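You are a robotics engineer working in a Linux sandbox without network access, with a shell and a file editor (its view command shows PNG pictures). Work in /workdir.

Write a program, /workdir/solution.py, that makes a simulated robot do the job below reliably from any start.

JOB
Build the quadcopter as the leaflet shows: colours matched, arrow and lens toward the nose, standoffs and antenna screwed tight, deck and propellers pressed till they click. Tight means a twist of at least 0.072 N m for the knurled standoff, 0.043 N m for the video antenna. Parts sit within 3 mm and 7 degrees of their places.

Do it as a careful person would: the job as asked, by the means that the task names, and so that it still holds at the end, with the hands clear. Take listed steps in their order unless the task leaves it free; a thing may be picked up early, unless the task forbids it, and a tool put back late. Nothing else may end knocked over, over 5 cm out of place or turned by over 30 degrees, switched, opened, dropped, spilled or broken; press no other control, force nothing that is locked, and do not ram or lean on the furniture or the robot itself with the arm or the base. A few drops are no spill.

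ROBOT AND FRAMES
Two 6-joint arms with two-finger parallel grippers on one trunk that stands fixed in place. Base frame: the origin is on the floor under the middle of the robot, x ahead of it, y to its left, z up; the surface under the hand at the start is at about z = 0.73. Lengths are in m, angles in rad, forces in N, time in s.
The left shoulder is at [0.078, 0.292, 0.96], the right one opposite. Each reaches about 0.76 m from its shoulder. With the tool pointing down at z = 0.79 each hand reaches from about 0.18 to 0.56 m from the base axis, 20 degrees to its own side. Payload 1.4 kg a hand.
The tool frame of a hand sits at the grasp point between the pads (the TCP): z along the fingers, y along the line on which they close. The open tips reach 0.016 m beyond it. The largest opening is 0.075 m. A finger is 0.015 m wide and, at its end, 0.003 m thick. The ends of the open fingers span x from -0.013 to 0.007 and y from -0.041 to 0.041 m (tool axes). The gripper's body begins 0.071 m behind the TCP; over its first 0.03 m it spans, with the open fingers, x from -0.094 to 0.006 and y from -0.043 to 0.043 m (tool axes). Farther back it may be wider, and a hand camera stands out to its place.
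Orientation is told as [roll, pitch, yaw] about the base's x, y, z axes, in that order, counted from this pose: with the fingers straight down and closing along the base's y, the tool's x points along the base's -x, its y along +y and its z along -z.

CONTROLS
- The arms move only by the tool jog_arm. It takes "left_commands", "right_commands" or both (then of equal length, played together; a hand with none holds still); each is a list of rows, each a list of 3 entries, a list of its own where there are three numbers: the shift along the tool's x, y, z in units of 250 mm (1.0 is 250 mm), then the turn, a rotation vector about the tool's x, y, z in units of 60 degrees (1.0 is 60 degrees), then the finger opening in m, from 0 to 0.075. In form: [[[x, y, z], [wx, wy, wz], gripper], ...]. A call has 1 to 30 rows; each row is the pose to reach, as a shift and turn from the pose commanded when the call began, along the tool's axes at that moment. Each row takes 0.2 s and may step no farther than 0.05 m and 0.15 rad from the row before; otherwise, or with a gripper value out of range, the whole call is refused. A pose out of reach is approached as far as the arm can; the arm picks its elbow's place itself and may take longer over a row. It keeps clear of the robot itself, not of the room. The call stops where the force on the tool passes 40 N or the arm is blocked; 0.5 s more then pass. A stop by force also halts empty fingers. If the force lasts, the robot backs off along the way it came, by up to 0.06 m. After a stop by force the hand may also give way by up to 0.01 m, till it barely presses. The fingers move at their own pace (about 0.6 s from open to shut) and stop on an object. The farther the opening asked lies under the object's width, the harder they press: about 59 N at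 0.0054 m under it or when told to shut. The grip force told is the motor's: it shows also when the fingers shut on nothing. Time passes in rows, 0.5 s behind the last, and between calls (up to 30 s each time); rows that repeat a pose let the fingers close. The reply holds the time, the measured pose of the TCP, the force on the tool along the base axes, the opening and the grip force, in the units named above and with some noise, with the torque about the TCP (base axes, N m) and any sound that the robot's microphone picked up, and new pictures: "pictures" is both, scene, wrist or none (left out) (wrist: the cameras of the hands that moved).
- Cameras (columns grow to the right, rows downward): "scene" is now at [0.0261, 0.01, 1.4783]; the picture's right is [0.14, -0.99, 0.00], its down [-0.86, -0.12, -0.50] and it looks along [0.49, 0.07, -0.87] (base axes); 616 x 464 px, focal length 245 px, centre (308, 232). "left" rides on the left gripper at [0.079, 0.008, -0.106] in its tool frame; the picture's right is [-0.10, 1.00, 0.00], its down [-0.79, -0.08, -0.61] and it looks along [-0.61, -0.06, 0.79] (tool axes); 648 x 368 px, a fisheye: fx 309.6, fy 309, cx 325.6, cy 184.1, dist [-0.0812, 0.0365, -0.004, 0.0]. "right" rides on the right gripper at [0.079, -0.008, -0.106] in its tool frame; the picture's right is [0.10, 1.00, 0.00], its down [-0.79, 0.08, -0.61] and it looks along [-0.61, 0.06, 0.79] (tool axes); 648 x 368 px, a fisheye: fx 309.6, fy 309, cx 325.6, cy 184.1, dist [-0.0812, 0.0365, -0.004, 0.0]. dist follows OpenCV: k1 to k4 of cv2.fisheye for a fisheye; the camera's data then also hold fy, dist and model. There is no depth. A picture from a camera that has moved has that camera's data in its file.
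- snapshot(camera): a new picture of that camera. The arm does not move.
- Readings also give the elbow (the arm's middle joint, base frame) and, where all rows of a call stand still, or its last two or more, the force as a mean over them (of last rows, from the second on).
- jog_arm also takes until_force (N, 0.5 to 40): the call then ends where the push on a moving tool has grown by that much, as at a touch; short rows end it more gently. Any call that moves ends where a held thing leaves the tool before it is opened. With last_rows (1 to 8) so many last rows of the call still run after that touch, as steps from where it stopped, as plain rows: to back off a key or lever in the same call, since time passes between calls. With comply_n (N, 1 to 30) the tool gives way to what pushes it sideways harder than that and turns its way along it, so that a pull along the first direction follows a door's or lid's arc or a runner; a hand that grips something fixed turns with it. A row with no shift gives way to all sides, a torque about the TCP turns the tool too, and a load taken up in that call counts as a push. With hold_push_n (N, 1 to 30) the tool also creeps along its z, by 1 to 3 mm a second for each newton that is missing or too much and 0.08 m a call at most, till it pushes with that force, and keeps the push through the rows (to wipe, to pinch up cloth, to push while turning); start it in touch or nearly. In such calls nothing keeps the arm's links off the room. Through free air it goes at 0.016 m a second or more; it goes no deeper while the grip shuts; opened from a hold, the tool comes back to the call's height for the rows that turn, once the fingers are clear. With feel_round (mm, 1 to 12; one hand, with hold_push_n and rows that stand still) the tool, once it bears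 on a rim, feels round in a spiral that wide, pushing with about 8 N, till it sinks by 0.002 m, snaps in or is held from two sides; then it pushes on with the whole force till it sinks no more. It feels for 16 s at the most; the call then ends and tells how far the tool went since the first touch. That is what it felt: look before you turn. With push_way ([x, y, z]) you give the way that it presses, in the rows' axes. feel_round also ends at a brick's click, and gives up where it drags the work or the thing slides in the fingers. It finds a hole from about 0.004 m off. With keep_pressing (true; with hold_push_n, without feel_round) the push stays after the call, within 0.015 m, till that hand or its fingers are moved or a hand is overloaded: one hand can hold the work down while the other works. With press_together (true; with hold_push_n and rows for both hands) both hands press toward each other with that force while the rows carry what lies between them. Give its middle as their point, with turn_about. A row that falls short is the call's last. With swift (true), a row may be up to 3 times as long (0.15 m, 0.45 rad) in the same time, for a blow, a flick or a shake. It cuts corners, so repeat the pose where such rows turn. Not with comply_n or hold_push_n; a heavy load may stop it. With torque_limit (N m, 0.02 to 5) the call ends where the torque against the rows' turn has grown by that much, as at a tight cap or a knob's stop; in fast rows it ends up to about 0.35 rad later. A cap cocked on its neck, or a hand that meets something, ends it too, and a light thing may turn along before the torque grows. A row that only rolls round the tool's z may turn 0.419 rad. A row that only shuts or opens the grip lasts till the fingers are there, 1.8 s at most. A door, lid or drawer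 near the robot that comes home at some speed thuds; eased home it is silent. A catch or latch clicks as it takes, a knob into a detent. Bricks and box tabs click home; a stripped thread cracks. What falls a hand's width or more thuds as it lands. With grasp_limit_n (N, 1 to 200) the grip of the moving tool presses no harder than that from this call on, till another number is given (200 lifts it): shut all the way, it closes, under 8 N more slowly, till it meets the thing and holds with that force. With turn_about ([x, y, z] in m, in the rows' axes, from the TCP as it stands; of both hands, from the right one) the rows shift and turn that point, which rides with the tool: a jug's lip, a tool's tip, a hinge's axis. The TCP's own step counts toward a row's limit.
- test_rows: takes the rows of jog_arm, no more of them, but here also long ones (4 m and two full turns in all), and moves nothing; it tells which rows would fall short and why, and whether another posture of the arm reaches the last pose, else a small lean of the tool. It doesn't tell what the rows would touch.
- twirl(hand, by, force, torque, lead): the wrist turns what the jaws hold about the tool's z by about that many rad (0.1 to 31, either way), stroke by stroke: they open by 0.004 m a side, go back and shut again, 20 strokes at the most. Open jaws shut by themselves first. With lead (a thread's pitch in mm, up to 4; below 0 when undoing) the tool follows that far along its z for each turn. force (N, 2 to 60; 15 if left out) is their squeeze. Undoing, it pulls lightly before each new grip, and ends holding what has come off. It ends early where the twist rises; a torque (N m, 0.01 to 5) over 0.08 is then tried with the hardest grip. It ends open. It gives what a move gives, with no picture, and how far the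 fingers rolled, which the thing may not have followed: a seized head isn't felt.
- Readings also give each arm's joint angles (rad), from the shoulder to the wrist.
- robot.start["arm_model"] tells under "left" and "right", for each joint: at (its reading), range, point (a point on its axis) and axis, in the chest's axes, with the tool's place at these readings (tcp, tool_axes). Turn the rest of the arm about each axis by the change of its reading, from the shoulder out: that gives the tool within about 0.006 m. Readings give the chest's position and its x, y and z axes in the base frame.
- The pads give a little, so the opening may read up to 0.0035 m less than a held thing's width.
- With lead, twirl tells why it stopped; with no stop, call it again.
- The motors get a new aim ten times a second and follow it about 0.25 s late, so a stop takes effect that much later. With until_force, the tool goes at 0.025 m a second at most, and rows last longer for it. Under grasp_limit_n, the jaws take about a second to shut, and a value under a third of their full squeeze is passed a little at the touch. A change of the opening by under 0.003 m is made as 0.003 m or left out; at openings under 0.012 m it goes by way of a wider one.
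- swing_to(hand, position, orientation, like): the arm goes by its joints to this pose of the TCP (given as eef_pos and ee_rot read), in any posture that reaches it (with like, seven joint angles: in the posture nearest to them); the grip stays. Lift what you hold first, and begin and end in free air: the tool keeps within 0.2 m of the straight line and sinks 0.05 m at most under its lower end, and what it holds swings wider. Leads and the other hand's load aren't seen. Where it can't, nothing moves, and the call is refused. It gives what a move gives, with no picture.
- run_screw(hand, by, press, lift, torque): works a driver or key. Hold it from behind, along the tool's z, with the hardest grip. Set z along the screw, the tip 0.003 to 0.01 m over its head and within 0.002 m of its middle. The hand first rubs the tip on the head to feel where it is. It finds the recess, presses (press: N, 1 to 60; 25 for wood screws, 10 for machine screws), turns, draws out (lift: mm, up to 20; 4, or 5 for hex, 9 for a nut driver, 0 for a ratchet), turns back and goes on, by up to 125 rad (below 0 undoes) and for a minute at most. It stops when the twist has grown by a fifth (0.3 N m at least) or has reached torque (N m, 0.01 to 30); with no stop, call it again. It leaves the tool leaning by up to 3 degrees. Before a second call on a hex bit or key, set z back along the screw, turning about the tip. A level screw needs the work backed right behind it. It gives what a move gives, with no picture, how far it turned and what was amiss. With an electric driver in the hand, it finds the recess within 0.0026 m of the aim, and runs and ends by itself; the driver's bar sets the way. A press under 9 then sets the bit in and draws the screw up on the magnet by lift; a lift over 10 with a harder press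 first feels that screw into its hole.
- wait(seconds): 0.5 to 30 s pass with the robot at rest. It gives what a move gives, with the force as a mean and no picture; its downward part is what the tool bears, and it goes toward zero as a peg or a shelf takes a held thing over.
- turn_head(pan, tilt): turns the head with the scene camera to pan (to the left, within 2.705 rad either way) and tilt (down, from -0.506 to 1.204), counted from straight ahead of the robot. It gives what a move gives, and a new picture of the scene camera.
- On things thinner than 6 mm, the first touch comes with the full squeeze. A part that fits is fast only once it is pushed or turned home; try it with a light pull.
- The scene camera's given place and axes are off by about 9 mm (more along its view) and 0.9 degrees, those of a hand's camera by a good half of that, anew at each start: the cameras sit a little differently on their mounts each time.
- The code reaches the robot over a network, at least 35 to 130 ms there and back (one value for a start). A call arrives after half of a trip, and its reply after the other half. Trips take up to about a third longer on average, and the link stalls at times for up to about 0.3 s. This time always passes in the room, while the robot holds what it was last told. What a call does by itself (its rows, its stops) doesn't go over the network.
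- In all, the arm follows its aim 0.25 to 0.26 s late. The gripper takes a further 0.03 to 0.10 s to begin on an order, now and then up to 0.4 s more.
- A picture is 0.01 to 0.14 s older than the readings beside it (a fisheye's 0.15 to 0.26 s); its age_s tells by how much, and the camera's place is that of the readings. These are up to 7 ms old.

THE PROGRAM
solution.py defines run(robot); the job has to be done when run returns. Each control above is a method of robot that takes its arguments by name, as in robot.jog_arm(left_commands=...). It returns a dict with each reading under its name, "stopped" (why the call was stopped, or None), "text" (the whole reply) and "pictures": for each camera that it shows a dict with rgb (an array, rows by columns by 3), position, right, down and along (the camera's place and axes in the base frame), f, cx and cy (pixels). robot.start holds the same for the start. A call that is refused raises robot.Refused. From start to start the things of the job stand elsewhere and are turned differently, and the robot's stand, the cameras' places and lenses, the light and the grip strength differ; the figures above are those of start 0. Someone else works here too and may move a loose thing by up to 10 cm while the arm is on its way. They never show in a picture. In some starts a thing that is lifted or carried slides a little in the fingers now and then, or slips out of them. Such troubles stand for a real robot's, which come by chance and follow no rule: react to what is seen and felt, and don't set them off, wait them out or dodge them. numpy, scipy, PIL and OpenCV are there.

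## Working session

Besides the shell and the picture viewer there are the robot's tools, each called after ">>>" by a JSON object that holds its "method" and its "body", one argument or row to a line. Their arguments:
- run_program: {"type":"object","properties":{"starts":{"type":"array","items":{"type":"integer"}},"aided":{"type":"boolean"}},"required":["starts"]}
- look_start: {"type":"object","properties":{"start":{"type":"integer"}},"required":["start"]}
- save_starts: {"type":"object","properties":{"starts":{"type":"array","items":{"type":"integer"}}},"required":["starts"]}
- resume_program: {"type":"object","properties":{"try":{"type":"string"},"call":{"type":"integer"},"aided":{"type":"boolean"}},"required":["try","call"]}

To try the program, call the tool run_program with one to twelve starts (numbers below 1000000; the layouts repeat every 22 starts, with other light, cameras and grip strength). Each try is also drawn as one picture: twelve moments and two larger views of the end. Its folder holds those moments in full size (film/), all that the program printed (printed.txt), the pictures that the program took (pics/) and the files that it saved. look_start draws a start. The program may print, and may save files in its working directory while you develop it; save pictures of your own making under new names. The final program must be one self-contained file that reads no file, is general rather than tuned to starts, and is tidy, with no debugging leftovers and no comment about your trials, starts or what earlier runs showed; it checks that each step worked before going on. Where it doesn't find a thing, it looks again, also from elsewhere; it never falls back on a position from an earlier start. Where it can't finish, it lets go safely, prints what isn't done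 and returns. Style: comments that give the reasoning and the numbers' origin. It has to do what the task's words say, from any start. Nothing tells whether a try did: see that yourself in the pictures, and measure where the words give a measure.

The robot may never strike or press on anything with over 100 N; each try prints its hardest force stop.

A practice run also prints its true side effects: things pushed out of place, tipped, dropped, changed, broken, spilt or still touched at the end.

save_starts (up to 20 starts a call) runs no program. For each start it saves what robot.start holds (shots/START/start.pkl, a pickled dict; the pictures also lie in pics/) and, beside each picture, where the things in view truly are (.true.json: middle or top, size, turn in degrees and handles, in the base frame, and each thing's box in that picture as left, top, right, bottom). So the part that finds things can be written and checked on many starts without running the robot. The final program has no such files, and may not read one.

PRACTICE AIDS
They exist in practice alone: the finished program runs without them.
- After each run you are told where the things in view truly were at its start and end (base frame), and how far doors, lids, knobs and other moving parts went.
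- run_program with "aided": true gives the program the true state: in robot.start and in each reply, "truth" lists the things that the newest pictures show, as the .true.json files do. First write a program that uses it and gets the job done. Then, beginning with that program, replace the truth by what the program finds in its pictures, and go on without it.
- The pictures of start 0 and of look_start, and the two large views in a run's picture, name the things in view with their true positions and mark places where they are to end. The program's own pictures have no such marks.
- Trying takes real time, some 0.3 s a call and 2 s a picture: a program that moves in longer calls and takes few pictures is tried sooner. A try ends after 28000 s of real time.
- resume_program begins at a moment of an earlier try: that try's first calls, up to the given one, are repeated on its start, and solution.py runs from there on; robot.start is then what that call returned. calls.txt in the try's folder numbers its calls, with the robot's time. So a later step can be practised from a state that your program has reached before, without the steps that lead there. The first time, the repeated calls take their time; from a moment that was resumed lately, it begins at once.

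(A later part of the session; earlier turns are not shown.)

```bash
cd /workdir && cat src/a0_base.py src/aa_paint.py src/b_solid.py src/c_parts.py
```

```text
import re
from contextlib import suppress
from functools import cached_property, lru_cache, partial

import cv2
import numpy as np
from scipy.linalg import block_diag
from scipy.spatial import ConvexHull
from scipy.spatial.transform import Rotation

MM = 1e-3
DEG = np.pi / 180
UP = np.array([0.0, 0.0, 1.0])


# ---------------------------------------------------------------------------
# Poses are 4 x 4 matrices, in metres. Most functions also take stacks of them.
# ---------------------------------------------------------------------------

def rot(axis, a):
    R, i, j = np.zeros(np.shape(a) + (3, 3)), (axis + 1) % 3, (axis + 2) % 3
    R[..., axis, axis] = 1
    R[..., i, i] = R[..., j, j] = np.cos(a)
    R[..., j, i], R[..., i, j] = np.sin(a), -np.sin(a)
    return R


rot_x, rot_y, rot_z = (partial(rot, axis) for axis in range(3))


def rot_of(vector):
    return cv2.Rodrigues(np.asarray(vector, float))[0]


def vector_of(R):
    return Rotation.from_matrix(R).as_rotvec()


def pose(R=None, p=(0, 0, 0)):
    R = np.eye(3) if R is None else R
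    T = np.zeros(np.broadcast_shapes(R.shape[:-2], np.shape(p)[:-1]) + (4, 4))
    T[..., :3, :3], T[..., :3, 3], T[..., 3, 3] = R, p, 1
    return T


def inv(T):
    return pose(T[:3, :3].T, -T[:3, :3].T @ T[:3, 3])


def apply(T, points):
    return np.asarray(points, float) @ T[:3, :3].T + T[:3, 3]


def shifted(T, by):
    return pose(T[..., :3, :3], T[..., :3, 3] + by)


def raised(T, by):
    return shifted(T, np.multiply.outer(by, UP))


def moved(T, step):
    """T shifted by step[:3] and turned about its own origin by step[3:]."""
    return pose(rot_of(step[3:]) @ T[..., :3, :3], T[..., :3, 3] + step[:3])


def step_between(A, B):
    """The step that moved() needs to get from A to B."""
    return np.r_[B[:3, 3] - A[:3, 3], vector_of(B[:3, :3] @ A[:3, :3].T)]


def spread(xy, z, tilt, yaw):
    """A pose's covariance from standard deviations in mm and degrees."""
    return np.diag(np.array([xy * MM, xy * MM, z * MM, tilt * DEG, tilt * DEG, yaw * DEG]) ** 2)


def norm(v):
    return float(np.linalg.norm(v))


def unit(v):
    return v / np.maximum(np.linalg.norm(v, axis=-1, keepdims=True), 1e-12)


def distances(A, B):
    """From each of the points A to each of the points B."""
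    return np.sqrt(sum((A[..., :, None, k] - B[..., None, :, k]) ** 2 for k in range(A.shape[-1])))


def wrap(a):
    return (a + np.pi) % (2 * np.pi) - np.pi


def yaw_of(T):
    return np.arctan2(T[1, 0] - T[0, 1], T[0, 0] + T[1, 1])


def angle_between(a, b):
    return float(np.arctan2(norm(np.cross(a, b)), np.dot(a, b)))


def swing(a, b):
    """The least rotation that takes the direction a to b."""
    return rot_of(unit(np.cross(a, b)) * angle_between(a, b))


# ---------------------------------------------------------------------------
# Colours relative to the table's: log brightness of upper and of side faces and
# its spread; hue as red - green and green - blue, and its spread along and across.
# ---------------------------------------------------------------------------

PAINTS = {
    "table": (0.05, -0.25, 0.10, 0.000, 0.000, 0.020, 0.020),
    "black": (-0.86, -1.06, 0.21, -0.020, -0.090, 0.045, 0.030),
    "orange": (-0.35, -0.66, 0.22, 0.470, 0.280, 0.130, 0.035),
    "red": (-0.47, -0.80, 0.22, 0.660, -0.005, 0.180, 0.035),
    "blue": (-0.33, -0.67, 0.20, -0.220, -0.590, 0.140, 0.030),
    "steel": (-0.05, -0.30, 0.35, -0.020, -0.090, 0.070, 0.090),
    "brass": (-0.20, -0.40, 0.22, 0.170, 0.420, 0.090, 0.020),
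    "grey": (-0.02, -0.25, 0.11, -0.050, -0.116, 0.022, 0.012),
    "green": (-0.62, -0.75, 0.18, -0.360, 0.200, 0.110, 0.050),
    "purple": (-0.29, -0.60, 0.17, 0.105, -0.560, 0.140, 0.022),
    "white": (0.36, -0.10, 0.13, -0.032, -0.078, 0.020, 0.012),
    "yellow": (-0.10, -0.35, 0.18, 0.150, 0.550, 0.100, 0.020),
    "teal": (-0.29, -0.45, 0.18, -0.460, 0.035, 0.110, 0.030),
    "hole": (-1.00, -1.50, 0.30, -0.010, -0.030, 0.050, 0.035),
    "finger": (-0.85, -1.05, 0.28, -0.025, -0.070, 0.040, 0.020),
    "slate": (-0.50, -0.74, 0.22, -0.050, 0.010, 0.060, 0.050),
    "chip": (-0.98, -1.00, 0.20, -0.250, 0.090, 0.120, 0.040),
    "pad": (-0.30, -0.40, 0.18, -0.010, 0.310, 0.070, 0.080),
    "pack": (-0.52, -0.88, 0.14, -0.023, -0.065, 0.036, 0.016),
    "print": (0.32, 0.05, 0.18, -0.026, -0.048, 0.022, 0.012),
    "label": (0.48, 0.20, 0.16, -0.034, -0.125, 0.050, 0.025),
}
PAINT_NO = {name: i for i, name in enumerate(PAINTS)}


# ---------------------------------------------------------------------------
# Shapes: unions of convex solids, given in mm, that rays can be cast at.
# ---------------------------------------------------------------------------

def prism(outline, z0, z1, paint):
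    return np.array([(x, y, z) for z in (z0, z1) for x, y in outline], float), paint


def box(x0, x1, y0, y1, z0, z1, paint):
    return prism([(x0, y0), (x1, y0), (x1, y1), (x0, y1)], z0, z1, paint)


def lathe(x, y, profile, paint, n=16):
    """An upright round solid from (radius, z) pairs, as wide on average as the true circle."""
    a = (np.arange(n) + 0.5) * 2 * np.pi / n
    k = np.pi / n / np.sin(np.pi / n)
    return np.array([(x + k * r * np.cos(t), y + k * r * np.sin(t), z) for r, z in profile for t in a]), paint


def rod(x, y, r, z0, z1, paint, n=16):
    return lathe(x, y, [(r, z0), (r, z1)], paint, n)


def turned(solid, R, shift=(0, 0, 0)):
    return solid[0] @ R.T + shift, solid[1]


def fence(x, y0, y1, wall, z0, z1, paint):
    """Four walls round the floor from -x to x and from y0 to y1."""
    return [box(-x - wall, -x, y0 - wall, y1 + wall, z0, z1, paint),
            box(x, x + wall, y0 - wall, y1 + wall, z0, z1, paint),
            box(-x, x, y0 - wall, y0, z0, z1, paint), box(-x, x, y1, y1 + wall, z0, z1, paint)]


class Shape:
    """Planes for ray casting, and points along the edges for fitting to pictures."""

    def __init__(self, solids, spacing=1.2):
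        self.solids = solids
        faces, ends, sides, part, first = [], [], [], [], 0
        for points, _ in solids:
            hull = ConvexHull(points)
            eq = hull.equations
            face = (np.abs(eq[:, None] - eq[None]).max(axis=2) < 1e-5).argmax(axis=1)
            faces.append(eq[np.unique(face)] * [1, 1, 1, MM])
            for i, others in enumerate(hull.neighbors):
                for k, j in enumerate(others):
                    if i < j and face[i] != face[j]:
                        a, b = np.delete(hull.simplices[i], k)
                        n = int(np.ceil(norm(points[a] - points[b]) / spacing - 0.2))
                        ends += [(first + a, first + b)] * n
                        sides += [(eq[i, :3], eq[j, :3])] * n
                        part += list((np.arange(n) + 0.5) / max(n, 1))
            first += len(points)
        self.corners = np.vstack([p for p, _ in solids]) * MM
        self.ends, self.part, self.sides = np.array(ends), np.array(part)[:, None], np.array(sides)
        # Any share of the points, taken by rank, lies evenly along the edges.
        self.spacing, self.rank = spacing * MM, np.arange(len(ends)) * 0.618034 % 1
        a, b = self.corners[self.ends[:, 0]], self.corners[self.ends[:, 1]]
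        self.points, self.tangents = a + (b - a) * self.part, unit(b - a)
        self.sharp = (self.sides[:, 0] * self.sides[:, 1]).sum(axis=1) < np.cos(50 * DEG)
        self.faces = faces
        owner = np.repeat(np.arange(len(solids)), [len(p) for p, _ in solids])
        self.hulls = [np.vstack([self.corners[owner == k], self.points[(owner[self.ends[:, 0]] == k) & (self.rank < 0.06)]])
                      for k in range(len(solids))]
        self.paint = np.array([PAINT_NO[c] for _, c in solids])
        self.middles = np.array([(p.min(axis=0) + p.max(axis=0)) / 2 for p, _ in solids]) * MM
        self.radii = np.array([np.linalg.norm(p * MM - m, axis=1).max() for (p, _), m in zip(solids, self.middles)])
        self.low, self.high = self.corners.min(axis=0), self.corners.max(axis=0)
        self.middle = (self.low + self.high) / 2
        self.radius = np.linalg.norm(self.corners - self.middle, axis=1).max()

    def cast(self, origin, rays, depth, paint, normal, R):
        """Enters the hits that are nearer than depth; R turns the normals into the caller's axes."""
        to = self.middles - origin
        along = rays @ to.T
        near = (along ** 2 > (to ** 2).sum(axis=1) - self.radii ** 2) & (along > -self.radii)
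        for k in np.flatnonzero(near.any(axis=0)):
            i = np.flatnonzero(near[:, k])
            planes = self.faces[k]
            slope = rays[i] @ planes[:, :3].T
            t = -(planes[:, :3] @ origin + planes[:, 3]) / np.where(slope == 0, 1e-12, slope)
            enter = np.where(slope < 0, t, -np.inf)
            face = enter.argmax(axis=1)
            enter = enter.max(axis=1)
            hit = (enter < np.where(slope < 0, np.inf, t).min(axis=1)) & (enter > 0) & (enter < depth[i])
            i = i[hit]
            depth[i], paint[i], normal[i] = enter[hit], self.paint[k], planes[face[hit], :3] @ R.T


def cast(things, origin, rays):
    """Depth, paint and normal of what the rays hit first among things, a list of (shape, pose)."""
    depth, paint, normal = np.full(len(rays), 9.0), np.zeros(len(rays), int), np.zeros((len(rays), 3))
    for shape, T in things:
        to = apply(T, shape.middle) - origin
        if ((rays @ to) ** 2 > to @ to - shape.radius ** 2).any():
            shape.cast(apply(inv(T), origin), rays @ T[:3, :3], depth, paint, normal, T[:3, :3])
    return depth, paint, normal


# ---------------------------------------------------------------------------
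# The things of the job, measured in close pictures (mm). Each has z up as it
# is built in; the frame's nose, the arrow and the lens point along y.
# ---------------------------------------------------------------------------

DIAGONALS = [np.pi / 4 + k * np.pi / 2 for k in range(4)]
PATCHES = ["red", "blue", "red", "blue"]
STUD, PEG, PIN, MOTOR = 33.94, 16.97, 18.38, 127.3  # from the frame's middle, along a diagonal
BED = 14.3  # the frame's upper face
# The leaflet is an A3 sheet; the middles of its figures and of its blank spots, leftward and upward.
LEAFLET_LEAN = rot_y(30 * DEG)
FIGURES = [(164, 219), (-159, 222), (164, 120), (83, 132), (4, 132), (-78, 125), (-159, 130), (165, 36), (42, 50), (-119, 46)]
BLANKS = [(102, 78), (-18, 78), (102, 18), (-18, 18), (-60, 46), (-180, 46), (192, 18), (138, 18), (110, 156), (32, 156),
          (-24, 156), (108, 106), (56, 106), (-22, 106), (-130, 282), (-180, 282), (-60, 20), (-180, 76)]


def fourfold(*solids):
    return [turned(solid, rot_z(a)) for a in DIAGONALS for solid in solids]


def post(x, r, z0, z1, paint="steel"):
    return lathe(x, 0, [(r, z0), (r, z1 - 1), (r - 1, z1)], paint, 12)


def hole(x, r, z):
    return rod(x, 0, r, z, z + 0.05, "hole", 12)


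def frame_solids():
    body = [(s * x, t * y) for s in (1, -1) for t in (1, -1) for x, y in ((32, 34), (18, 42.5))]
    solids = [prism(body, BED - 3, BED, "black"), box(-18, 18, -88, 78, BED - 3, BED, "black")]
    solids += [turned(box(10, 38.2, -6.15, 6.15, BED, BED + 0.1, paint), rot_z(a))
               for a, paint in zip(DIAGONALS, PATCHES)]
    solids += fourfold(post(STUD, 2, BED, BED + 16.5), post(PEG, 1.6, BED, BED + 6.3),
                       rod(34.5, 0, 5.7, 0, BED - 3, "hole"))
    solids += [box(-11.6, 11.6, y - 4.7, y + 4.7, 0, BED - 3, "hole") for y in (64, -72)]
    solids += fence(12, 49, 73, 2.5, BED, BED + 9, "orange")[:3] + [box(-12, 12, 73, 75.5, BED, BED + 4.3, "orange")]
    solids += fence(14, -63, -45, 2.5, BED, BED + 8, "orange")
    return solids + [rod(0, -79, 6, BED, BED + 4, "brass"), rod(0, -79, 2.7, BED + 4, BED + 10, "brass", 12)]


def motor_arm_solids(paint):
    """Along x, with the origin where the frame's middle will be."""
    top = BED + 5.2
    return [box(11, MOTOR, -7.95, 7.95, BED, top, "black"), rod(MOTOR, 0, 14.9, BED - 0.3, top - 0.3, "black", 24),
            rod(MOTOR, 0, 13.4, top - 0.3, 24, "hole", 24),
            lathe(MOTOR, 0, [(13.7, 24), (13.7, 37), (11.5, 39.1)], paint, 24), post(MOTOR, 2, 39.1, 47.5),
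            box(71.9, 84.2, -8.4, 8.4, BED - 0.45, top + 0.45, paint), hole(PEG, 2.2, top), hole(STUD, 2.2, top),
            lathe(MOTOR, 0, [(8.5, -0.3), (11.1, BED - 0.3)], "hole")]


def propeller_solids(paint, twist):
    blade = np.array([(x, s * w, 3.44 + s * w * twist + d) for x, w in ((5.6, 4.1), (27.7, 8), (50, 5.9), (62, 1.95))
                      for s in (1, -1) for d in (-0.6, 0.6)]), paint
    return [lathe(0, 0, [(6.55, 0), (6.55, 12), (5.6, 15.2), (3.1, 17.3)], paint), blade, turned(blade, rot_z(np.pi))]


def bevelled(x, y, height, e, paint):
    return np.array([(s * (x - a), t * (y - b), z) for s in (1, -1) for t in (1, -1)
                     for a, b, d in ((0, e, e), (e, 0, e), (e, e, 0)) for z in (d, height - d)]), paint


def power_board_solids():
    chips = [box(x - 2.4, x + 2.4, y - 2, y + 2, 8.8, 8.9, "chip") for x in (-7, 0, 7) for y in (-13, -5, 5, 13)]
    pads = [box(x - 2.1, x + 2.1, -9.5, 9.5, 8.8, 8.9, "pad") for x in (-15.6, 15.6)]
    return [box(-18, 18, -18, 18, 0, 7.4, "slate"), box(-18, 18, -18, 18, 7.4, 8.8, "green")] + chips + pads + fourfold(hole(PIN, 1.75, 8.8))


def finger_solids(side):
    """One finger in the tool's axes, with its pad at y = 0."""
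    kink = [(-25.8, 0.6, -9), (-25.8, 3.6, -9), (6, 0.5, -9), (6, 6.5, -9)]
    tip = [(x, y, z) for x, z in ((-7.4, 16), (4.5, 16), (6, 14)) for y in (0.4, 2.7)]
    back = [(-48, 0.9, -39.2), (-48, 11, -39.2), (-48, 2.4, -60), (-48, 22, -60)]
    root = [(5.7, 0.7, -60), (6.8, 22.9, -51), (6, 25.8, -60)]
    slide = [(x, y, z) for x, z in ((-62, -47), (-95, -54), (-95, -66), (-48, -66)) for y in (0, 20)]
    return [turned((np.array(points, float) * [1, side, 1], "finger"), rot_y(0.5 * DEG), (0.3, 0, 0))
            for points in (tip + kink, kink + back + root, back + slide)]


SHAPES = {
    "frame": Shape(frame_solids()),
    "red arm": Shape(motor_arm_solids("red")),
    "blue arm": Shape(motor_arm_solids("blue")),
    "clamp plate": Shape([box(-29, 29, -29, 29, 0, 3, "grey")] + fourfold(hole(STUD, 2.2, 3), rod(PIN, 0, 1.3, 3, 25.5, "steel", 12))),
    "standoff": Shape([lathe(0, 0, [(5.2, 0), (6, 8), (6, 22), (5.2, 30)], "brass"), post(0, 2, 30, 36), hole(0, 2.2, -0.05)]),
    "power board": Shape(power_board_solids()),
    "flight controller": Shape([box(-18, 18, -18, 18, 0, 11.5, "purple"), box(-3.5, 3.5, -15, 1, 11.5, 11.6, "label"),
                                prism([(-9.8, 1), (9.8, 1), (0, 15.4)], 11.5, 11.6, "label")] + fourfold(hole(PIN, 1.8, 11.5))),
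    "receiver": Shape([bevelled(13, 8, 19, 0.8, "yellow")]),
    "nose camera": Shape([box(-11, 11, -11, 11, 0, 22.4, "white"), turned(rod(0, 0, 6.4, 11, 22.3, "hole"), rot_x(-np.pi / 2), (0, 0, 12.5))]),
    "antenna": Shape([lathe(0, 0, [(6, 0), (6, 8), (3.3, 10.7)], "brass"), rod(0, 0, 2.25, 10.7, 54.3, "black", 12),
                      lathe(0, 0, [(6, 54.3), (7.5, 55.8), (7.5, 70.8), (6, 72.3)], "teal")]),
    "deck": Shape([box(-29, 29, -35, 35, 0, 3, "black")] + fence(15.8, -31, 31, 3, 3, 12.6, "orange") + fourfold(hole(STUD, 2.75, 3))),
    "battery": Shape([bevelled(15, 30, 27.3, 1.6, "pack"), box(-11.2, 11.2, -23.4, 23.4, 27.3, 27.4, "print")]),
    "red propeller": Shape(propeller_solids("red", 0.32)),
    "blue propeller": Shape(propeller_solids("blue", -0.32)),
    "bar": Shape([box(-111.5, 111.5, -12.5, 12.5, 0, 11.5, "white")], 2.5),
    "stand": Shape([box(-102.5, 102.5, -35, 35, 0, 2, "white")] + [box(x - 20.5, x + 20.5, -20.5, 20.5, 2, 11, "white") for x in (-57, 57)], 2.5),
    "rack": Shape([box(-113, 113, -20, 20, 0, 2, "white")] + [rod(46 * k, 0, 1.5, 2, 8, "white", 6) for k in range(-2, 3)], 2.5),
    "leaflet": Shape([turned(box(0, 1, -210, 210, 0, 297, "white"), LEAFLET_LEAN)], 8),
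    "table": Shape([box(-352, 352, -510, 510, -25, 0, "table")], 8),
}
# The things and their numbers, those that are easiest to tell first.
KINDS = {"frame": 1, "red arm": 2, "blue arm": 2, "red propeller": 2, "blue propeller": 2, "deck": 1,
         "flight controller": 1, "power board": 1, "receiver": 1, "battery": 1, "antenna": 1, "standoff": 4,
         "stand": 1, "bar": 1, "rack": 1, "clamp plate": 1, "nose camera": 1}
FLAT = ("stand", "bar", "rack")  # things may lie on these
FIXED = FLAT + ("leaflet",)
LANDMARKS = ("frame", "red propeller", "blue propeller", "power board", "receiver", "battery")
SYMMETRY = {"clamp plate": 4, "power board": 2, "receiver": 2, "battery": 2, "deck": 2, "red propeller": 2,
            "blue propeller": 2, "standoff": 16, "antenna": 16, "stand": 2, "bar": 2, "rack": 2}
# In how many turns each is tried once it is found, as its outline from above hardly tells them apart.
TURNS = {"frame": 2, "flight controller": 4, "power board": 2, "receiver": 6, "nose camera": 12, "battery": 4}
# Where things go: what bears them, their places on it (mm), and from how far above these they are guided.
CORNERS = [(STUD * np.cos(a), STUD * np.sin(a)) for a in DIAGONALS]
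SEATS = {
    "red arm": ("frame", [pose(rot_z(a)) for a in DIAGONALS[::2]], 16.5),
    "blue arm": ("frame", [pose(rot_z(a)) for a in DIAGONALS[1::2]], 16.5),
    "clamp plate": ("frame", [pose(None, (0, 0, 20.7 * MM))], 10.1),
    "standoff": ("frame", [pose(None, np.array([x, y, 23.7]) * MM) for x, y in CORNERS], 7.1),
    "power board": ("clamp plate", [pose(None, (0, 0, 3 * MM))], 22.5),
    "flight controller": ("clamp plate", [pose(None, (0, 0, 11.8 * MM))], 13.7),
    "receiver": ("frame", [pose(None, np.array([0, -54, BED]) * MM)], 8),
    "nose camera": ("frame", [pose(None, np.array([0, 61, BED]) * MM)], 9),
    "antenna": ("frame", [pose(None, np.array([0, -79, 18.8]) * MM)], 6.8),
    "deck": ("frame", [pose(None, (0, 0, 53.7 * MM))], 6),
    "battery": ("deck", [pose(None, (0, 0, 3 * MM))], 9.6),
    "red propeller": ("red arm", [pose(None, np.array([MOTOR, 0, 39.1]) * MM)], 8.4),
    "blue propeller": ("blue arm", [pose(None, np.array([MOTOR, 0, 39.1]) * MM)], 8.4),
}
FINGERS = [Shape(finger_solids(side), 1.5) for side in (1, -1)]
PALM = Shape([box(-94, 7, -44, 44, -84, -61, "finger"), rod(-44, 0, 30, -198, -84, "finger")], 8)
for _finger in FINGERS:  # only the free ends are true enough to be fitted
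    _finger.rank[(_finger.points[:, 2] < -0.05) | (_finger.points[:, 0] < -0.04)] = np.inf
```

```bash
cd /workdir && cat src/m_handle.py
```

```text
# ---------------------------------------------------------------------------
# Picking things up and setting them down.
# ---------------------------------------------------------------------------

NUDGED = spread(4, 0, 0, 3)  # how far a touch may push a thing on the table


class Handler(Driver):
    def __init__(self, robot):
        super().__init__(robot)
        self.shunned = []  # grips that have failed: the thing, the hand and the tool's pose
        self.troubled = False
        self.sweeps = 0  # how often the whole table has been looked over again

    def planner(self, thing):
        return Planner(self.world, thing, [(hand, T) for other, hand, T in self.shunned if other is thing])

    def sight(self, thing, picture):
        """Makes sure that the thing lies about where it is believed to, and faces the way that it seemed to from afar."""
        quality = self.world.follow(thing, picture, NUDGED)
        if quality < SURE and thing.kind in ("flight controller", "nose camera", "receiver"):
            turns = self.world.turns_of(thing, thing.pose)
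            quality = self.world.choose(thing, turns, spread(2, 0.5, 1, 5), [picture], 1.0, max(quality + 0.1, GOOD)) or quality
        if not quality:
            thing.miss()
            raise Trouble("the " + thing.kind + " isn't where it was")
        if thing.kind == "standoff":
            self.world.tell_ends(thing, [picture])

    def grips_it(self, hand):
        return hand.width - 0.006 < hand.gap < hand.width + 0.003

    def slip(self, hand):
        """How a thing may slide between the pads: mostly downward, and turning the more the farther its weight hangs out."""
        thing, across, pad = hand.held, hand.pose[:3, 1], apply(hand.pose, PAD_MIDDLE)
        down, out = UP - across * across[2], norm((apply(thing.pose, centre_of_mass(thing.shape)) - pad)[:2])
        slides = np.outer(down, down) * 0.003 ** 2 + (np.eye(3) - np.outer(across, across)) * 0.001 ** 2
        turns = np.outer(across, across) * (min(2 + 0.4 * out / MM, 8) * DEG) ** 2
        A = lever(thing.pose[:3, 3] - pad)
        return A @ (block_diag(slides, turns) + spread(0.2, 0.2, 0.5, 0.5)) @ A.T

    def check_hold(self, hand, picture):
        """Makes sure that the thing is still in the fingers, and finds out whether it has slid or swung. It is often
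        too dark there to be seen well, so it counts as unmoved unless another pose fits clearly better."""
        thing, world = hand.held, self.world
        if not self.grips_it(hand):
            raise Trouble("the " + thing.kind + " has slipped out")
        if thing.kind.endswith("propeller"):  # it is held by its round hub
            thing.loosen(twice(thing.pose[:3, :3]) @ spread(0, 0, 0, 5) @ twice(thing.pose[:3, :3]).T)
        slip, pad = self.slip(hand), hand.pose @ pose(None, PAD_MIDDLE)
        quality = world.observe(thing, picture, slip, GOOD + 0.05).quality
        if quality < GOOD + 0.05:
            poses = [pad @ pose(rot_y(a * DEG)) @ inv(pad) @ thing.pose for a in (0, -20, 20, -40, 40, -65, 65)]
            if thing.kind.endswith("propeller"):
                poses += [thing.pose @ pose(rot_z(a * DEG)) for a in (-10, 10, -20, 20, -32, 32, -45, 45)]
            if not world.choose(thing, poses, 4 * slip, [picture], 1.0, max(quality + 0.2, FAIR)) and quality < 0.2:
                raise Trouble("the " + thing.kind + " isn't in the fingers as it was")

    def opening_at(self, T, width):
        """As wide as there is room for, since the arm now and then lands 3 or 4 mm off its aim."""
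        spares = SPARE + np.arange(4) * 0.0015
        gaps = np.minimum(width + 2 * spares, WIDEST)
        return gaps[np.argmin(self.world.ground().cramp(np.tile(T, (len(gaps), 1, 1)), gaps) - spares / 0.01)]

    def approach(self, thing, weigh):
        """Hovers over the thing as weigh(planner) plans to grip it, and returns that plan. A loose thing that has
        no good grip where it lies is first raked to a better place."""
        for _ in range(9):
            planner, planned = self.planner(thing), thing.pose
            loose = thing.kind != "antenna" and not any(other.built or other is self.world.frame for other in self.world.overlapping(thing))
            plan = planner.rake() if loose and planner.at_rest().cost > 13 else Plan()
            plan = plan if np.isfinite(plan.cost) else weigh(planner)
            if not np.isfinite(plan.cost):
                raise Trouble("no grip fits the " + thing.kind)
            hand = plan.hand
            self.park(self.world.other(hand))
            hand.arm.opening = self.opening_at(planned @ plan.grip, plan.width) if plan.width else RAKE_GAP
            self.travel(hand, raised(planned @ plan.grip, HOVER))
            self.sight(thing, self.look(hand))
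            change = step_between(planned @ plan.grip, thing.pose @ plan.grip)
            if norm(change[:3]) < 0.005 and norm(change[3:]) < 8 * DEG:
                if plan.width:
                    return plan
                self.rake(hand, thing, plan.grip, plan.goal[:3, 3] - planned[:3, 3])
        raise Trouble("the " + thing.kind + " can't be got at")

    def rake(self, hand, thing, grip, by):
        """A light push keeps the fingers down. The thing may turn or stay behind, so it is then looked for anew."""
        T = thing.pose @ grip
        self.shunned.append((thing, hand, T))
        self.close_in(hand, raised(T, 0.015))
        self.descend(hand, T, 0.002)
        start = pose(T[:3, :3], hand.pose[:3, 3])
        self.lean_on(hand, 2)
        thing.local, thing.found = shifted(thing.pose, by), False
        self.push_along(hand, straight(start, shifted(start, by), 0.005), 2)
        self.ease(hand)
        self.rise(hand, HOVER)
        self.find(thing)

    def grasp(self, thing, weigh):
        plan = self.approach(thing, weigh)
        hand, T = plan.hand, thing.pose @ plan.grip
        # What is too flat to be held above the table is held with the fingertips on it.
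        flat = apply(T, SKIN[:, :3])[:, 2].min() < TABLE + 0.0013
        x, y, z = apply(T, [(x, y, 0.016) for x in (-0.007, 0, 0.006) for y in np.linspace(-0.5, 0.5, 9) * plan.width]).T
        self.shunned.append((thing, hand, T))
        self.close_in(hand, raised(T, np.clip((heights(thing.shape, thing.pose, x, y)[0] - z).max() + 0.003, 0.008, 0.022)))
        if self.descend(hand, raised(T, -0.0015 * flat), 0.0015 + 0.001 * flat) > 0.003 + 0.0015 * flat:
            raise Trouble("a finger met something at the " + thing.kind)
        hand.width = plan.width
        self.set_fingers(hand, 0)
        if not self.grips_it(hand):
            self.set_fingers(hand, plan.width + 2 * SPARE)
            if not thing.built:
                thing.miss()
            raise Trouble("the fingers missed the " + thing.kind)
        self.shunned.pop()
        # The pads have centred the thing and squared it.
        thing.attach(hand)
        contact = apply(plan.grip, PAD_MIDDLE)
        R = swing(thing.local[:3, :3] @ plan.grip[:3, 1], np.array([0, 1.0, 0])) @ thing.local[:3, :3]
        thing.local = pose(R, apply(thing.local, contact) * (1, 0, 1) - R @ contact)
        thing.loosen(spread(0.8, 0.3, 1, 1.5))
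        hand.held = thing
        return plan

    def pick(self, thing, weigh):
        plan = self.grasp(thing, weigh)
        self.rise(plan.hand, HOVER)
        if not self.grips_it(plan.hand):
            raise Trouble("the " + thing.kind + " has slipped out")
        return plan

    def let_go(self, hand, onto=None):
        """Takes the push off, opens the fingers a little and lifts them off."""
        thing, hand.held = hand.held, None
        thing.attach(onto)
        self.ease(hand)
        self.open_up(hand, hand.width + 2 * RELEASE + 0.002)
        self.rise(hand, HOVER)

    def open_up(self, hand, opening):
        """Fingers that have slid down over the walls of a pocket hold on to these; then they open farther."""
        for _ in range(3):
            self.set_fingers(hand, opening)
            if hand.gap < opening + 0.0004 or hand.arm.squeeze < 2:
                break
            opening = hand.gap + 0.004

    def set_down(self, hand, goal):
        thing = hand.held
        self.travel(hand, raised(goal, HOVER) @ inv(thing.local))
        self.check_hold(hand, self.look(hand))
        self.shunned.append((thing, hand, goal @ inv(thing.local)))
        self.close_in(hand, raised(goal, 0.007) @ inv(thing.local))
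        if self.descend(hand, raised(goal, -0.002) @ inv(thing.local), 0.003) > 0.012:
            raise Trouble("the " + thing.kind + " doesn't get down to the table")
        self.shunned.pop()
        self.let_go(hand)
        thing.loosen(spread(1, 1.5, 2, 2))
        self.world.lay(thing)
        self.sight(thing, self.look(hand))

    def put_aside(self, thing):
        plan = self.pick(thing, Planner.aside)
        self.set_down(plan.hand, plan.goal)

    def uncover(self, thing):
        for other in self.world.overlapping(thing):
            if other.kind not in FIXED and not other.built and other is not self.world.frame and self.world.bottom(other) > self.world.bottom(thing):
                self.put_aside(other)

    def fetch(self, thing, targets):
        """Takes the thing in a grip that suits one of the targets, setting it down on the way as needed."""
        self.uncover(thing)
        for _ in range(5):
            plan = self.pick(thing, lambda planner: planner.onto(targets))
            if plan.number is not None:
                return plan
            self.set_down(plan.hand, plan.goal)
        raise Trouble("no grip takes the " + thing.kind + " to its place")

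    def recover(self):
        """After trouble: ends with both hands empty and above all things."""
        for hand in self.hands if self.troubled else []:
            thing = hand.held
            if thing and (thing.built or not self.grips_it(hand)):
                hand.held, thing.found = None, thing.built
                thing.attach(thing.place[0] if thing.built else None)
            if not hand.held and not hand.arm.opening:
                self.open_up(hand, hand.gap + 2 * SPARE)
            if hand.pose[2, 3] < TABLE + 0.1:
                self.rise(hand, HOVER)
            if hand.held:
                self.lay_down(hand)
        self.troubled = False

    def lay_down(self, hand):
        """Sets down what the hand holds at a free spot, however it hangs; failing that, right where it is."""
        thing = hand.held
        with suppress(Trouble):
            plan = self.planner(thing).from_hand(hand)
            if np.isfinite(plan.cost):
                self.set_down(hand, plan.goal)
        if hand.held and self.grips_it(hand):
            points, ground = np.vstack([apply(thing.pose, thing.shape.points), apply(hand.pose, SKIN[:, :3])]), self.world.ground(thing)
            with suppress(Trouble):
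                self.descend(hand, raised(hand.pose, (TABLE + ground.top[ground.cells(points)] * 1e-4 - points[:, 2]).max()), 0.003)
        if hand.held:
            self.let_go(hand)
            thing.found = False

    def look_around(self, at):
        """Pictures of a place on the table in three different postures, from 0.18 m or as near as a hand gets."""
        at, world = np.r_[at[:2], TABLE], self.world
        yaws, leans, ranges = (v.ravel() for v in np.meshgrid(np.arange(24) * 15 * DEG, np.array([15, 0, -15, -30, -45]) * DEG, [0.18, 0.26, 0.34]))
        turns = rot_z(yaws) @ rot_y(leans) @ DOWN
        tools, ground = pose(turns, at - ranges[:, None] * turns[:, :, 2]), world.ground()
        cramp = ground.cramp(tools, 0.04) + leaning(tools) + (ranges - 0.18) / 0.02
        costs = {hand: cramp + posture(world, ground, hand, tools, 0.04) for hand in self.hands}
        hand, pictures = min(costs, key=lambda hand: np.minimum(np.sort(costs[hand])[:20], 30).sum()), []
        self.park(world.other(hand))
        hand.arm.opening, cost = 0.04, costs[hand]
        while len(pictures) < 3 and np.isfinite(cost.min()):
            self.travel(hand, tools[cost.argmin()])
            pictures.append(self.look(hand))
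            cost = cost + 8 * np.maximum(1 - np.abs(wrap(yaws - yaws[cost.argmin()])) / (80 * DEG), 0)
        return pictures

    def look_everywhere(self, shift=0.0):
        for hand in self.hands:
            self.park(hand)
            hand.arm.opening = WIDEST
        pictures = [picture.develop() for picture in self.survey(shift)]
        self.review(pictures, Chart(pictures))

    def look_at(self, at):
        pictures = self.look_around(at)
        if pictures:
            self.review(pictures, Chart(pictures, at[:2] - 0.22, at[:2] + 0.22))

    def review(self, pictures, chart):
        self.world.review(pictures, chart)
        self.present()

    def find(self, thing):
        """Looks for a missing thing: where it last was, under things that don't lie flat, all over the table,
        and closely at the places that looked most like it."""
        world = self.world
        if not thing.found and thing.quality:
            self.look_at(thing.middle)
        for other in world.known(world.frame):
            if not thing.found and not thing.quality and world.propped(other):
                at = other.middle
                self.put_aside(other)
                self.look_at(at)
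        if not thing.found:
            self.sweeps += 1
            self.look_everywhere(0.03 * (-1) ** (self.sweeps + 1))
        for at in thing.hints:
            if not thing.found:
                self.look_at(at)
        if not thing.found:
            raise Trouble("the " + thing.kind + " is nowhere to be seen")
```

```bash
cd /workdir && cat src/n_build.py
```

```text
# ---------------------------------------------------------------------------
# Building, in the leaflet's order.
# ---------------------------------------------------------------------------

STEPS = ["red arm", "blue arm", "clamp plate", "standoff", "power board", "flight controller", "receiver", "nose camera",
         "antenna", "deck", "battery", "red propeller", "blue propeller"]
# How far these stand above their places till they are pressed or screwed home (mm).
PROUD = {"deck": 1.2, "red propeller": 1.2, "blue propeller": 1.2, "standoff": 3, "antenna": 2}
# For what is screwed: the turn that takes it home (rad; threads of 4 and 3 turns), and the grip (N), the push (N) and
# the twist (N m) of the last stroke. These twists are about 1.5 times what the task asks.
THREADS = {"standoff": (25.5, FULL, 10, 0.1), "antenna": (19.6, 28, 6, 0.07)}
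LIGHT = 12  # a grip (N) that slips on a screw that is home, before the frame turns along
# Where a hole may truly be, around where it is seen. The arm lands 0.7 mm off its aim, by chance.
SPOTS = np.stack(np.meshgrid(*[np.arange(-4, 4.1, 0.25) * MM] * 2), axis=-1).reshape(-1, 2)
LANDING = np.exp(-(distances(SPOTS, SPOTS) / 0.0013) ** 2)


class Builder(Handler):
    task = None  # the thing that is being built in

    def set_up(self):
        self.world.take_stock(self.survey())
        self.present()

    def build(self):
        """Does step after step. After trouble it looks again and goes on from how things are. Tells what is left undone."""
        for number, kind in enumerate(STEPS):
            for _ in range(6 + 5 * KINDS[kind]):
                if not all(thing.fast for thing in self.world.all(kind)):
                    self.attempt(self.advance, kind)
            if not all(thing.fast for thing in self.world.all(kind)):
                return STEPS[number:]
        return []

    def attempt(self, step, *arguments):
        try:
            self.recover()
            step(*arguments)
        except Exception as trouble:  # also a refused call; whatever it is, the hands must end safe
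            print("Trying again:", trouble)
            self.troubled = True
            return False
        for hand in self.hands:
            hand.arm.wary = 0.0
        return True

    def insist(self, step):
        return any(self.attempt(step) for _ in range(3))

    def advance(self, kind):
        """Puts one thing of that kind in its place and makes it fast."""
        world = self.world
        self.find(world.frame)
        if world.site is None or norm(step_between(world.frame.pose, world.site) * np.repeat([1, 0.1], 3)) > 0.02:
            self.place_frame()
        if self.task is None or self.task.fast:
            self.task = min((thing for thing in world.all(kind) if not thing.fast), key=lambda thing: (not thing.found, norm(thing.middle - world.frame.middle)))
        thing = self.task
        self.find(thing)
        if not thing.built:
            self.install(thing)
        if not thing.fast:
            (self.screw if kind in SCREWED else self.press_again)(thing)

    def make_room(self, site):
        world = self.world
        loose = [thing for thing in world.known(world.frame) if thing.kind not in FIXED and not thing.built]
        for thing, room in zip(loose, list(rooms(world, site[None], loose))):
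            if room[0] < 0.011:
                self.uncover(thing)
                self.put_aside(thing)

    def place_frame(self):
        """Moves the frame to where it is best built on, unless something is on it already, and clears the table around it."""
        world = self.world
        sites, costs = choose_sites(world)
        stays = costs[0] <= costs.min() + 1 or world.load(world.frame)
        number = None if stays else self.planner(world.frame).onto(sites[1:], costs[1:]).number
        world.site = site = sites[0] if stays else sites[1 + (np.argmin(costs[1:]) if number is None else number)]
        try:
            self.make_room(site)
            if not stays:
                self.set_down(self.fetch(world.frame, site[None]).hand, site)
        finally:
            world.site = None
        world.site = world.frame.pose

    def seats(self, kind):
        """The free places for that kind: what bears each, and the pose on that."""
        bearer, places, _ = SEATS[kind]
        taken = [thing.middle for thing in self.world.all(kind) if thing.built]
        return [(body, place @ pose(R)) for body in self.world.all(bearer) for place in places for R in spins(kind)
                if all(norm(apply(body.pose @ place, SHAPES[kind].middle) - at) > 0.02 for at in taken)]

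    def inspect(self, hand, bearer):
        """Looks at the thing in the hand and at what is to bear it. From over the deck or a motor, little of the frame is seen."""
        picture = self.look(hand)
        if hand.held:
            self.check_hold(hand, picture)
        self.sight(self.world.frame if bearer.kind == "clamp plate" else bearer, picture)
        if bearer.kind == "clamp plate":
            self.world.observe(bearer, picture, spread(0.3, 0, 0, 1.5))
        return picture

    def thread(self, hand, bearer, place):
        """Gets the held thing onto its pins or into its socket: lowers it lightly, and if it doesn't sink home,
        lifts it and tries where the hole is likeliest to be after all the tries so far."""
        thing, lead = hand.held, SEATS[hand.held.kind][2] * MM

        def over(height, aside=(0, 0)):
            return shifted(bearer.pose @ place, (*aside, height)) @ inv(thing.local)

        self.travel(hand, over(lead + 0.022))
        self.inspect(hand, bearer)
        off = np.linalg.norm(SPOTS, axis=1)
        odds, drift = np.exp(-(off / 0.001) ** 2) + 0.05 * np.exp(-(off / 0.0028) ** 2), np.zeros(2)
        for hop in range(9):
            aim = SPOTS[np.argmax(LANDING @ odds)]
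            if hop:
                self.glide(hand, raised(hand.pose, lead + 0.008 - self.offset(thing, bearer, place)[2]), 0.008, free=False)
            if hop % 3 == 2:
                self.inspect(hand, bearer)
            self.close_in(hand, over(lead + 0.005, aim - drift))
            self.glide(hand, over(lead - 0.005, aim - drift), 0.003, free=False)
            landed = self.offset(thing, bearer, place)
            if landed[2] < lead - 0.0013 and self.lower(hand, bearer, place):
                return
            drift += 0.4 * (landed[:2] - aim)
            odds = odds * (1 - 0.85 * np.exp(-(distances(SPOTS, landed[None, :2])[:, 0] / 0.0009) ** 2))
        raise Trouble("the " + thing.kind + " doesn't go on")

    def offset(self, thing, bearer, place):
        return thing.pose[:3, 3] - (bearer.pose @ place)[:3, 3]

    def lower(self, hand, bearer, place):
        """Lowers the held thing for as long as it follows, the more boldly the farther it is in. Tells whether it got home."""
        thing = hand.held
        lead, rest = SEATS[thing.kind][2] * MM, PROUD.get(thing.kind, 0) * MM
        home = min(rest + 0.003, (rest + lead) / 2 - 0.0006)
        for _ in range(4):
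            x, y, before = self.offset(thing, bearer, place)
            aim = shifted(bearer.pose @ place, (x / 2, y / 2, max(2.5 * before - 1.5 * lead - 0.005, rest - 0.004)))
            self.glide(hand, aim @ inv(thing.local), 0.004, free=False)
            height = self.offset(thing, bearer, place)[2]
            if height < home - 0.001 or height > before - 0.0015:
                break
        if home < height < lead - 0.004:
            self.lean_on(hand, 9)
            self.ease(hand)
        return self.offset(thing, bearer, place)[2] < home

    def press(self, hand):
        """Tells whether the held thing clicks; deck and propellers do at 12 to 18 N."""
        q, clicked = hand.q, False
        for force in (11, 19, 27, 33):
            reply = self.lean_on(hand, force, q)
            clicked = any(word in str(reply.get("heard")) for word in ("snap", "click"))
            if clicked or reply["short"] or norm(hand.pose[:3, 3] - hand.pose_at(q)[:3, 3]) > 0.009:
                break
        self.play({hand: np.linspace(hand.arm.aim, q, 4)[1:]}, 1)
        return clicked

    def press_again(self, thing):
        """A thing that sits right but hasn't clicked gets one more push. If that is silent too, it had clicked on the way down."""
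        hand = self.grasp(thing, Planner.at_rest).hand
        if not self.press(hand):
            print("No click was heard at the " + thing.kind)
        self.let_go(hand, thing.place[0])
        self.enter(thing, True)

    def on_screw(self, thing, yaws):
        """The tool's poses, with these headings, for turning the thing."""
        bearer, place = thing.place
        return pose(rot_z(yaws) @ DOWN, apply(bearer.pose @ place, (0, 0, SCREWED[thing.kind] * MM)) + 0.0165 * UP)

    def best_stroke(self, thing, gap):
        """The hand for a screw, and the heading at the start and the length of its longest clockwise stroke."""
        yaws, ground, strokes = np.arange(72) * -5 * DEG, self.world.ground(thing), []
        tools = self.on_screw(thing, yaws)
        cramp = np.minimum(ground.cramp(tools, gap), 8)
        for hand in self.hands:
            parked = norm(hand.q - hand.arm.parked) < 0.1
            cost = np.minimum(posture(self.world, ground, hand, tools, gap) + cramp + 0.7 * parked, 1e6)
            strokes += [(cost[np.arange(i, i + n + 1) % 72].sum() - 10 * n, hand, yaws[i], n * 5 * DEG) for i in range(72) for n in range(4, 43)]
        cost, *stroke = min(strokes, key=lambda stroke: stroke[0])
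        if cost > 1e5:
            raise Trouble("no hand can turn the " + thing.kind)
        return stroke

    def screw(self, thing):
        """Turns the thing home in strokes with a light grip, then tightens it with a firm one. Only the rise of the twist tells
        that it is tight; without that, more strokes follow."""
        needed, squeeze, push, twist = THREADS[thing.kind]
        bearer, hand_width = thing.place[0], PINCHES[thing.kind][0][2] * MM
        gap = hand_width + 2 * SPARE + 0.002
        hand, first, longest = self.best_stroke(thing, gap)
        hand.width, hand.arm.opening = hand_width, gap
        self.park(self.world.other(hand))
        self.travel(hand, raised(self.on_screw(thing, first), 0.03))
        self.inspect(hand, bearer)
        self.close_in(hand, self.on_screw(thing, first))
        for stroke in range(int(needed / longest) + 12):
            left = needed - thing.turned
            last = left < 0.01
            by = min(0.6, longest) if last else left / np.ceil(left / longest)
            if stroke % 2 or last:
                self.inspect(hand, bearer)
            if norm((hand.pose - self.on_screw(thing, first))[:3, 3]) > 0.0015:
                self.glide(hand, self.on_screw(thing, first), 0.004)
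            self.set_fingers(hand, 0, squeeze if last else LIGHT)
            if not self.grips_it(hand):
                thing.built = thing.found = False
                raise Trouble("the " + thing.kind + " isn't on its thread")
            reply = self.twist(hand, thing, by, push, torque_limit=twist) if last else self.twist(hand, thing, by, 4)
            tight = last and (reply["stopped"] or hand.arm.torque[2] > twist + 0.03)
            thing.turned += -longest if last else by
            self.ease(hand)
            self.set_fingers(hand, gap)
            bearer.loosen(spread(1, 0, 0, 3 if last else 1))
            if tight:
                self.enter(thing, True)
                self.rise(hand, HOVER)
                return
            heading = first - (first - yaw_of(hand.pose @ pose(DOWN)) + 0.5) % (2 * np.pi) + 0.5
            self.move({hand: hand.joints_for(self.on_screw(thing, np.linspace(heading, first, int(abs(first - heading) / 0.13) + 2)[1:]))})
        raise Trouble("the " + thing.kind + " doesn't get tight")

    def twist(self, hand, thing, by, force, **options):
        """Clockwise about the screw's axis, which the pads have centred."""
        axis = apply(inv(hand.pose), self.on_screw(thing, 0.0)[:3, 3]) * (1, 0, 1)
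        about, turns = pose(None, apply(hand.pose, axis)), np.linspace(0, -by, int(by / (0.06 if options else 0.13)) + 2)[1:]
        poses = about @ pose(rot_z(turns)) @ inv(about) @ hand.pose
        if options:  # the push mustn't count as twist
            self.lean_on(hand, force)
        return self.push_along(hand, poses, force, **options)

    def install(self, thing):
        seats = self.seats(thing.kind)
        plan = self.fetch(thing, np.array([bearer.pose @ place for bearer, place in seats]))
        hand, thing.place, thing.turned = plan.hand, seats[plan.number], 0.0
        self.thread(hand, *thing.place)
        thing.stud = 5.0  # a standoff that went on is surely the right way up
        clicked = thing.kind in PRESSED and self.press(hand)
        self.let_go(hand, thing.place[0])
        if clicked:
            self.enter(thing, True)
            return
        thing.loosen(spread(1, 1, 1.5, 1.5))
        picture = self.inspect(hand, thing.place[0])
        self.sight(thing, picture)
        if not self.sits(thing, *thing.place):
            raise Trouble("the " + thing.kind + " doesn't sit right")
        self.enter(thing, thing.kind not in PROUD)
        self.world.observe(thing, picture)

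    def sits(self, thing, bearer, place):
        """Whether the thing is seen in that place. One picture tells heights only to about 2 mm."""
        middle = pose(None, thing.shape.middle)
        seats = raised(bearer.pose @ place @ pose(spins(thing.kind)), PROUD.get(thing.kind, 0) * MM)
        seat = max(seats, key=lambda seat: (seat * thing.pose)[:3, :3].sum())
        miss = step_between(thing.pose @ middle, seat @ middle)
        free = thing.kind in SCREWED or thing.kind.endswith("propeller")  # to turn about its z
        turn = angle_between(thing.pose[:3, 2], seat[:3, 2]) if free else norm(miss[3:])
        return norm(miss[:3] * (1, 1, 0.65)) < 0.0035 and turn < 6.5 * DEG

    def enter(self, thing, fast):
        """Takes the thing as built in."""
        bearer, place = thing.place
        if thing.kind == "clamp plate":  # it is the same in each quarter turn, and must pass the frame's heading on to the boards
            place = pose(None, place[:3, 3])
        spin = yaw_of(inv(bearer.pose @ place) @ thing.pose) * thing.kind.endswith("propeller")
        thing.put(bearer, raised(bearer.pose @ place @ pose(rot_z(spin)), (not fast) * PROUD.get(thing.kind, 0) * MM), spread(0.3, 0.2, 0.3, 1.5))
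        thing.found, thing.built, thing.fast = True, True, fast

    def review(self, pictures, chart):
        """A thing that has left the fingers over its place may have dropped into it."""
        super().review(pictures, chart)
        thing = self.task
        if thing and thing.place and not thing.built:
            bearer, place = thing.place
            turns = np.arange(0, np.pi, 0.2) if thing.kind.endswith("propeller") else [0]
            poses = [raised(bearer.pose @ place @ pose(rot_z(a)), PROUD.get(thing.kind, 0) * MM) for a in turns]
            quality = self.world.choose(thing, poses, spread(1.5, 3, 3, 5), pictures, 1.0, max(GOOD, thing.quality * thing.found))
            if quality:
                thing.found, thing.quality = True, quality
            self.present()
            if thing.found and self.sits(thing, bearer, place):
                self.enter(thing, thing.kind not in PROUD)

    def confirm(self):
        """A last look from three sides at the things that lie loose in their places. One that is gone counts as not built in."""
        world = self.world
        pictures = self.look_around(world.frame.middle)
        if not sum(world.follow(world.frame, picture, NUDGED) for picture in pictures):
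            world.frame.found = False
            self.find(world.frame)
            raise Trouble("the quadcopter has moved")
        for thing in world.all("receiver") + world.all("nose camera") + world.all("battery"):
            views = world.views(thing, pictures)
            if len(views) > 1 and not sum(world.follow(thing, picture, STILL) for picture in views):
                thing.found = thing.built = thing.fast = False
        self.present()

    def withdraw(self):
        for hand in self.hands:
            self.park(hand)


def run(robot):
    builder = Builder(robot)
    undone = builder.build() if builder.insist(builder.set_up) else STEPS
    if not undone and builder.insist(builder.confirm):
        undone = builder.build()
    builder.insist(builder.withdraw)
    print("Not done: " + ", ".join(undone) if undone else "The quadcopter is built.")
```

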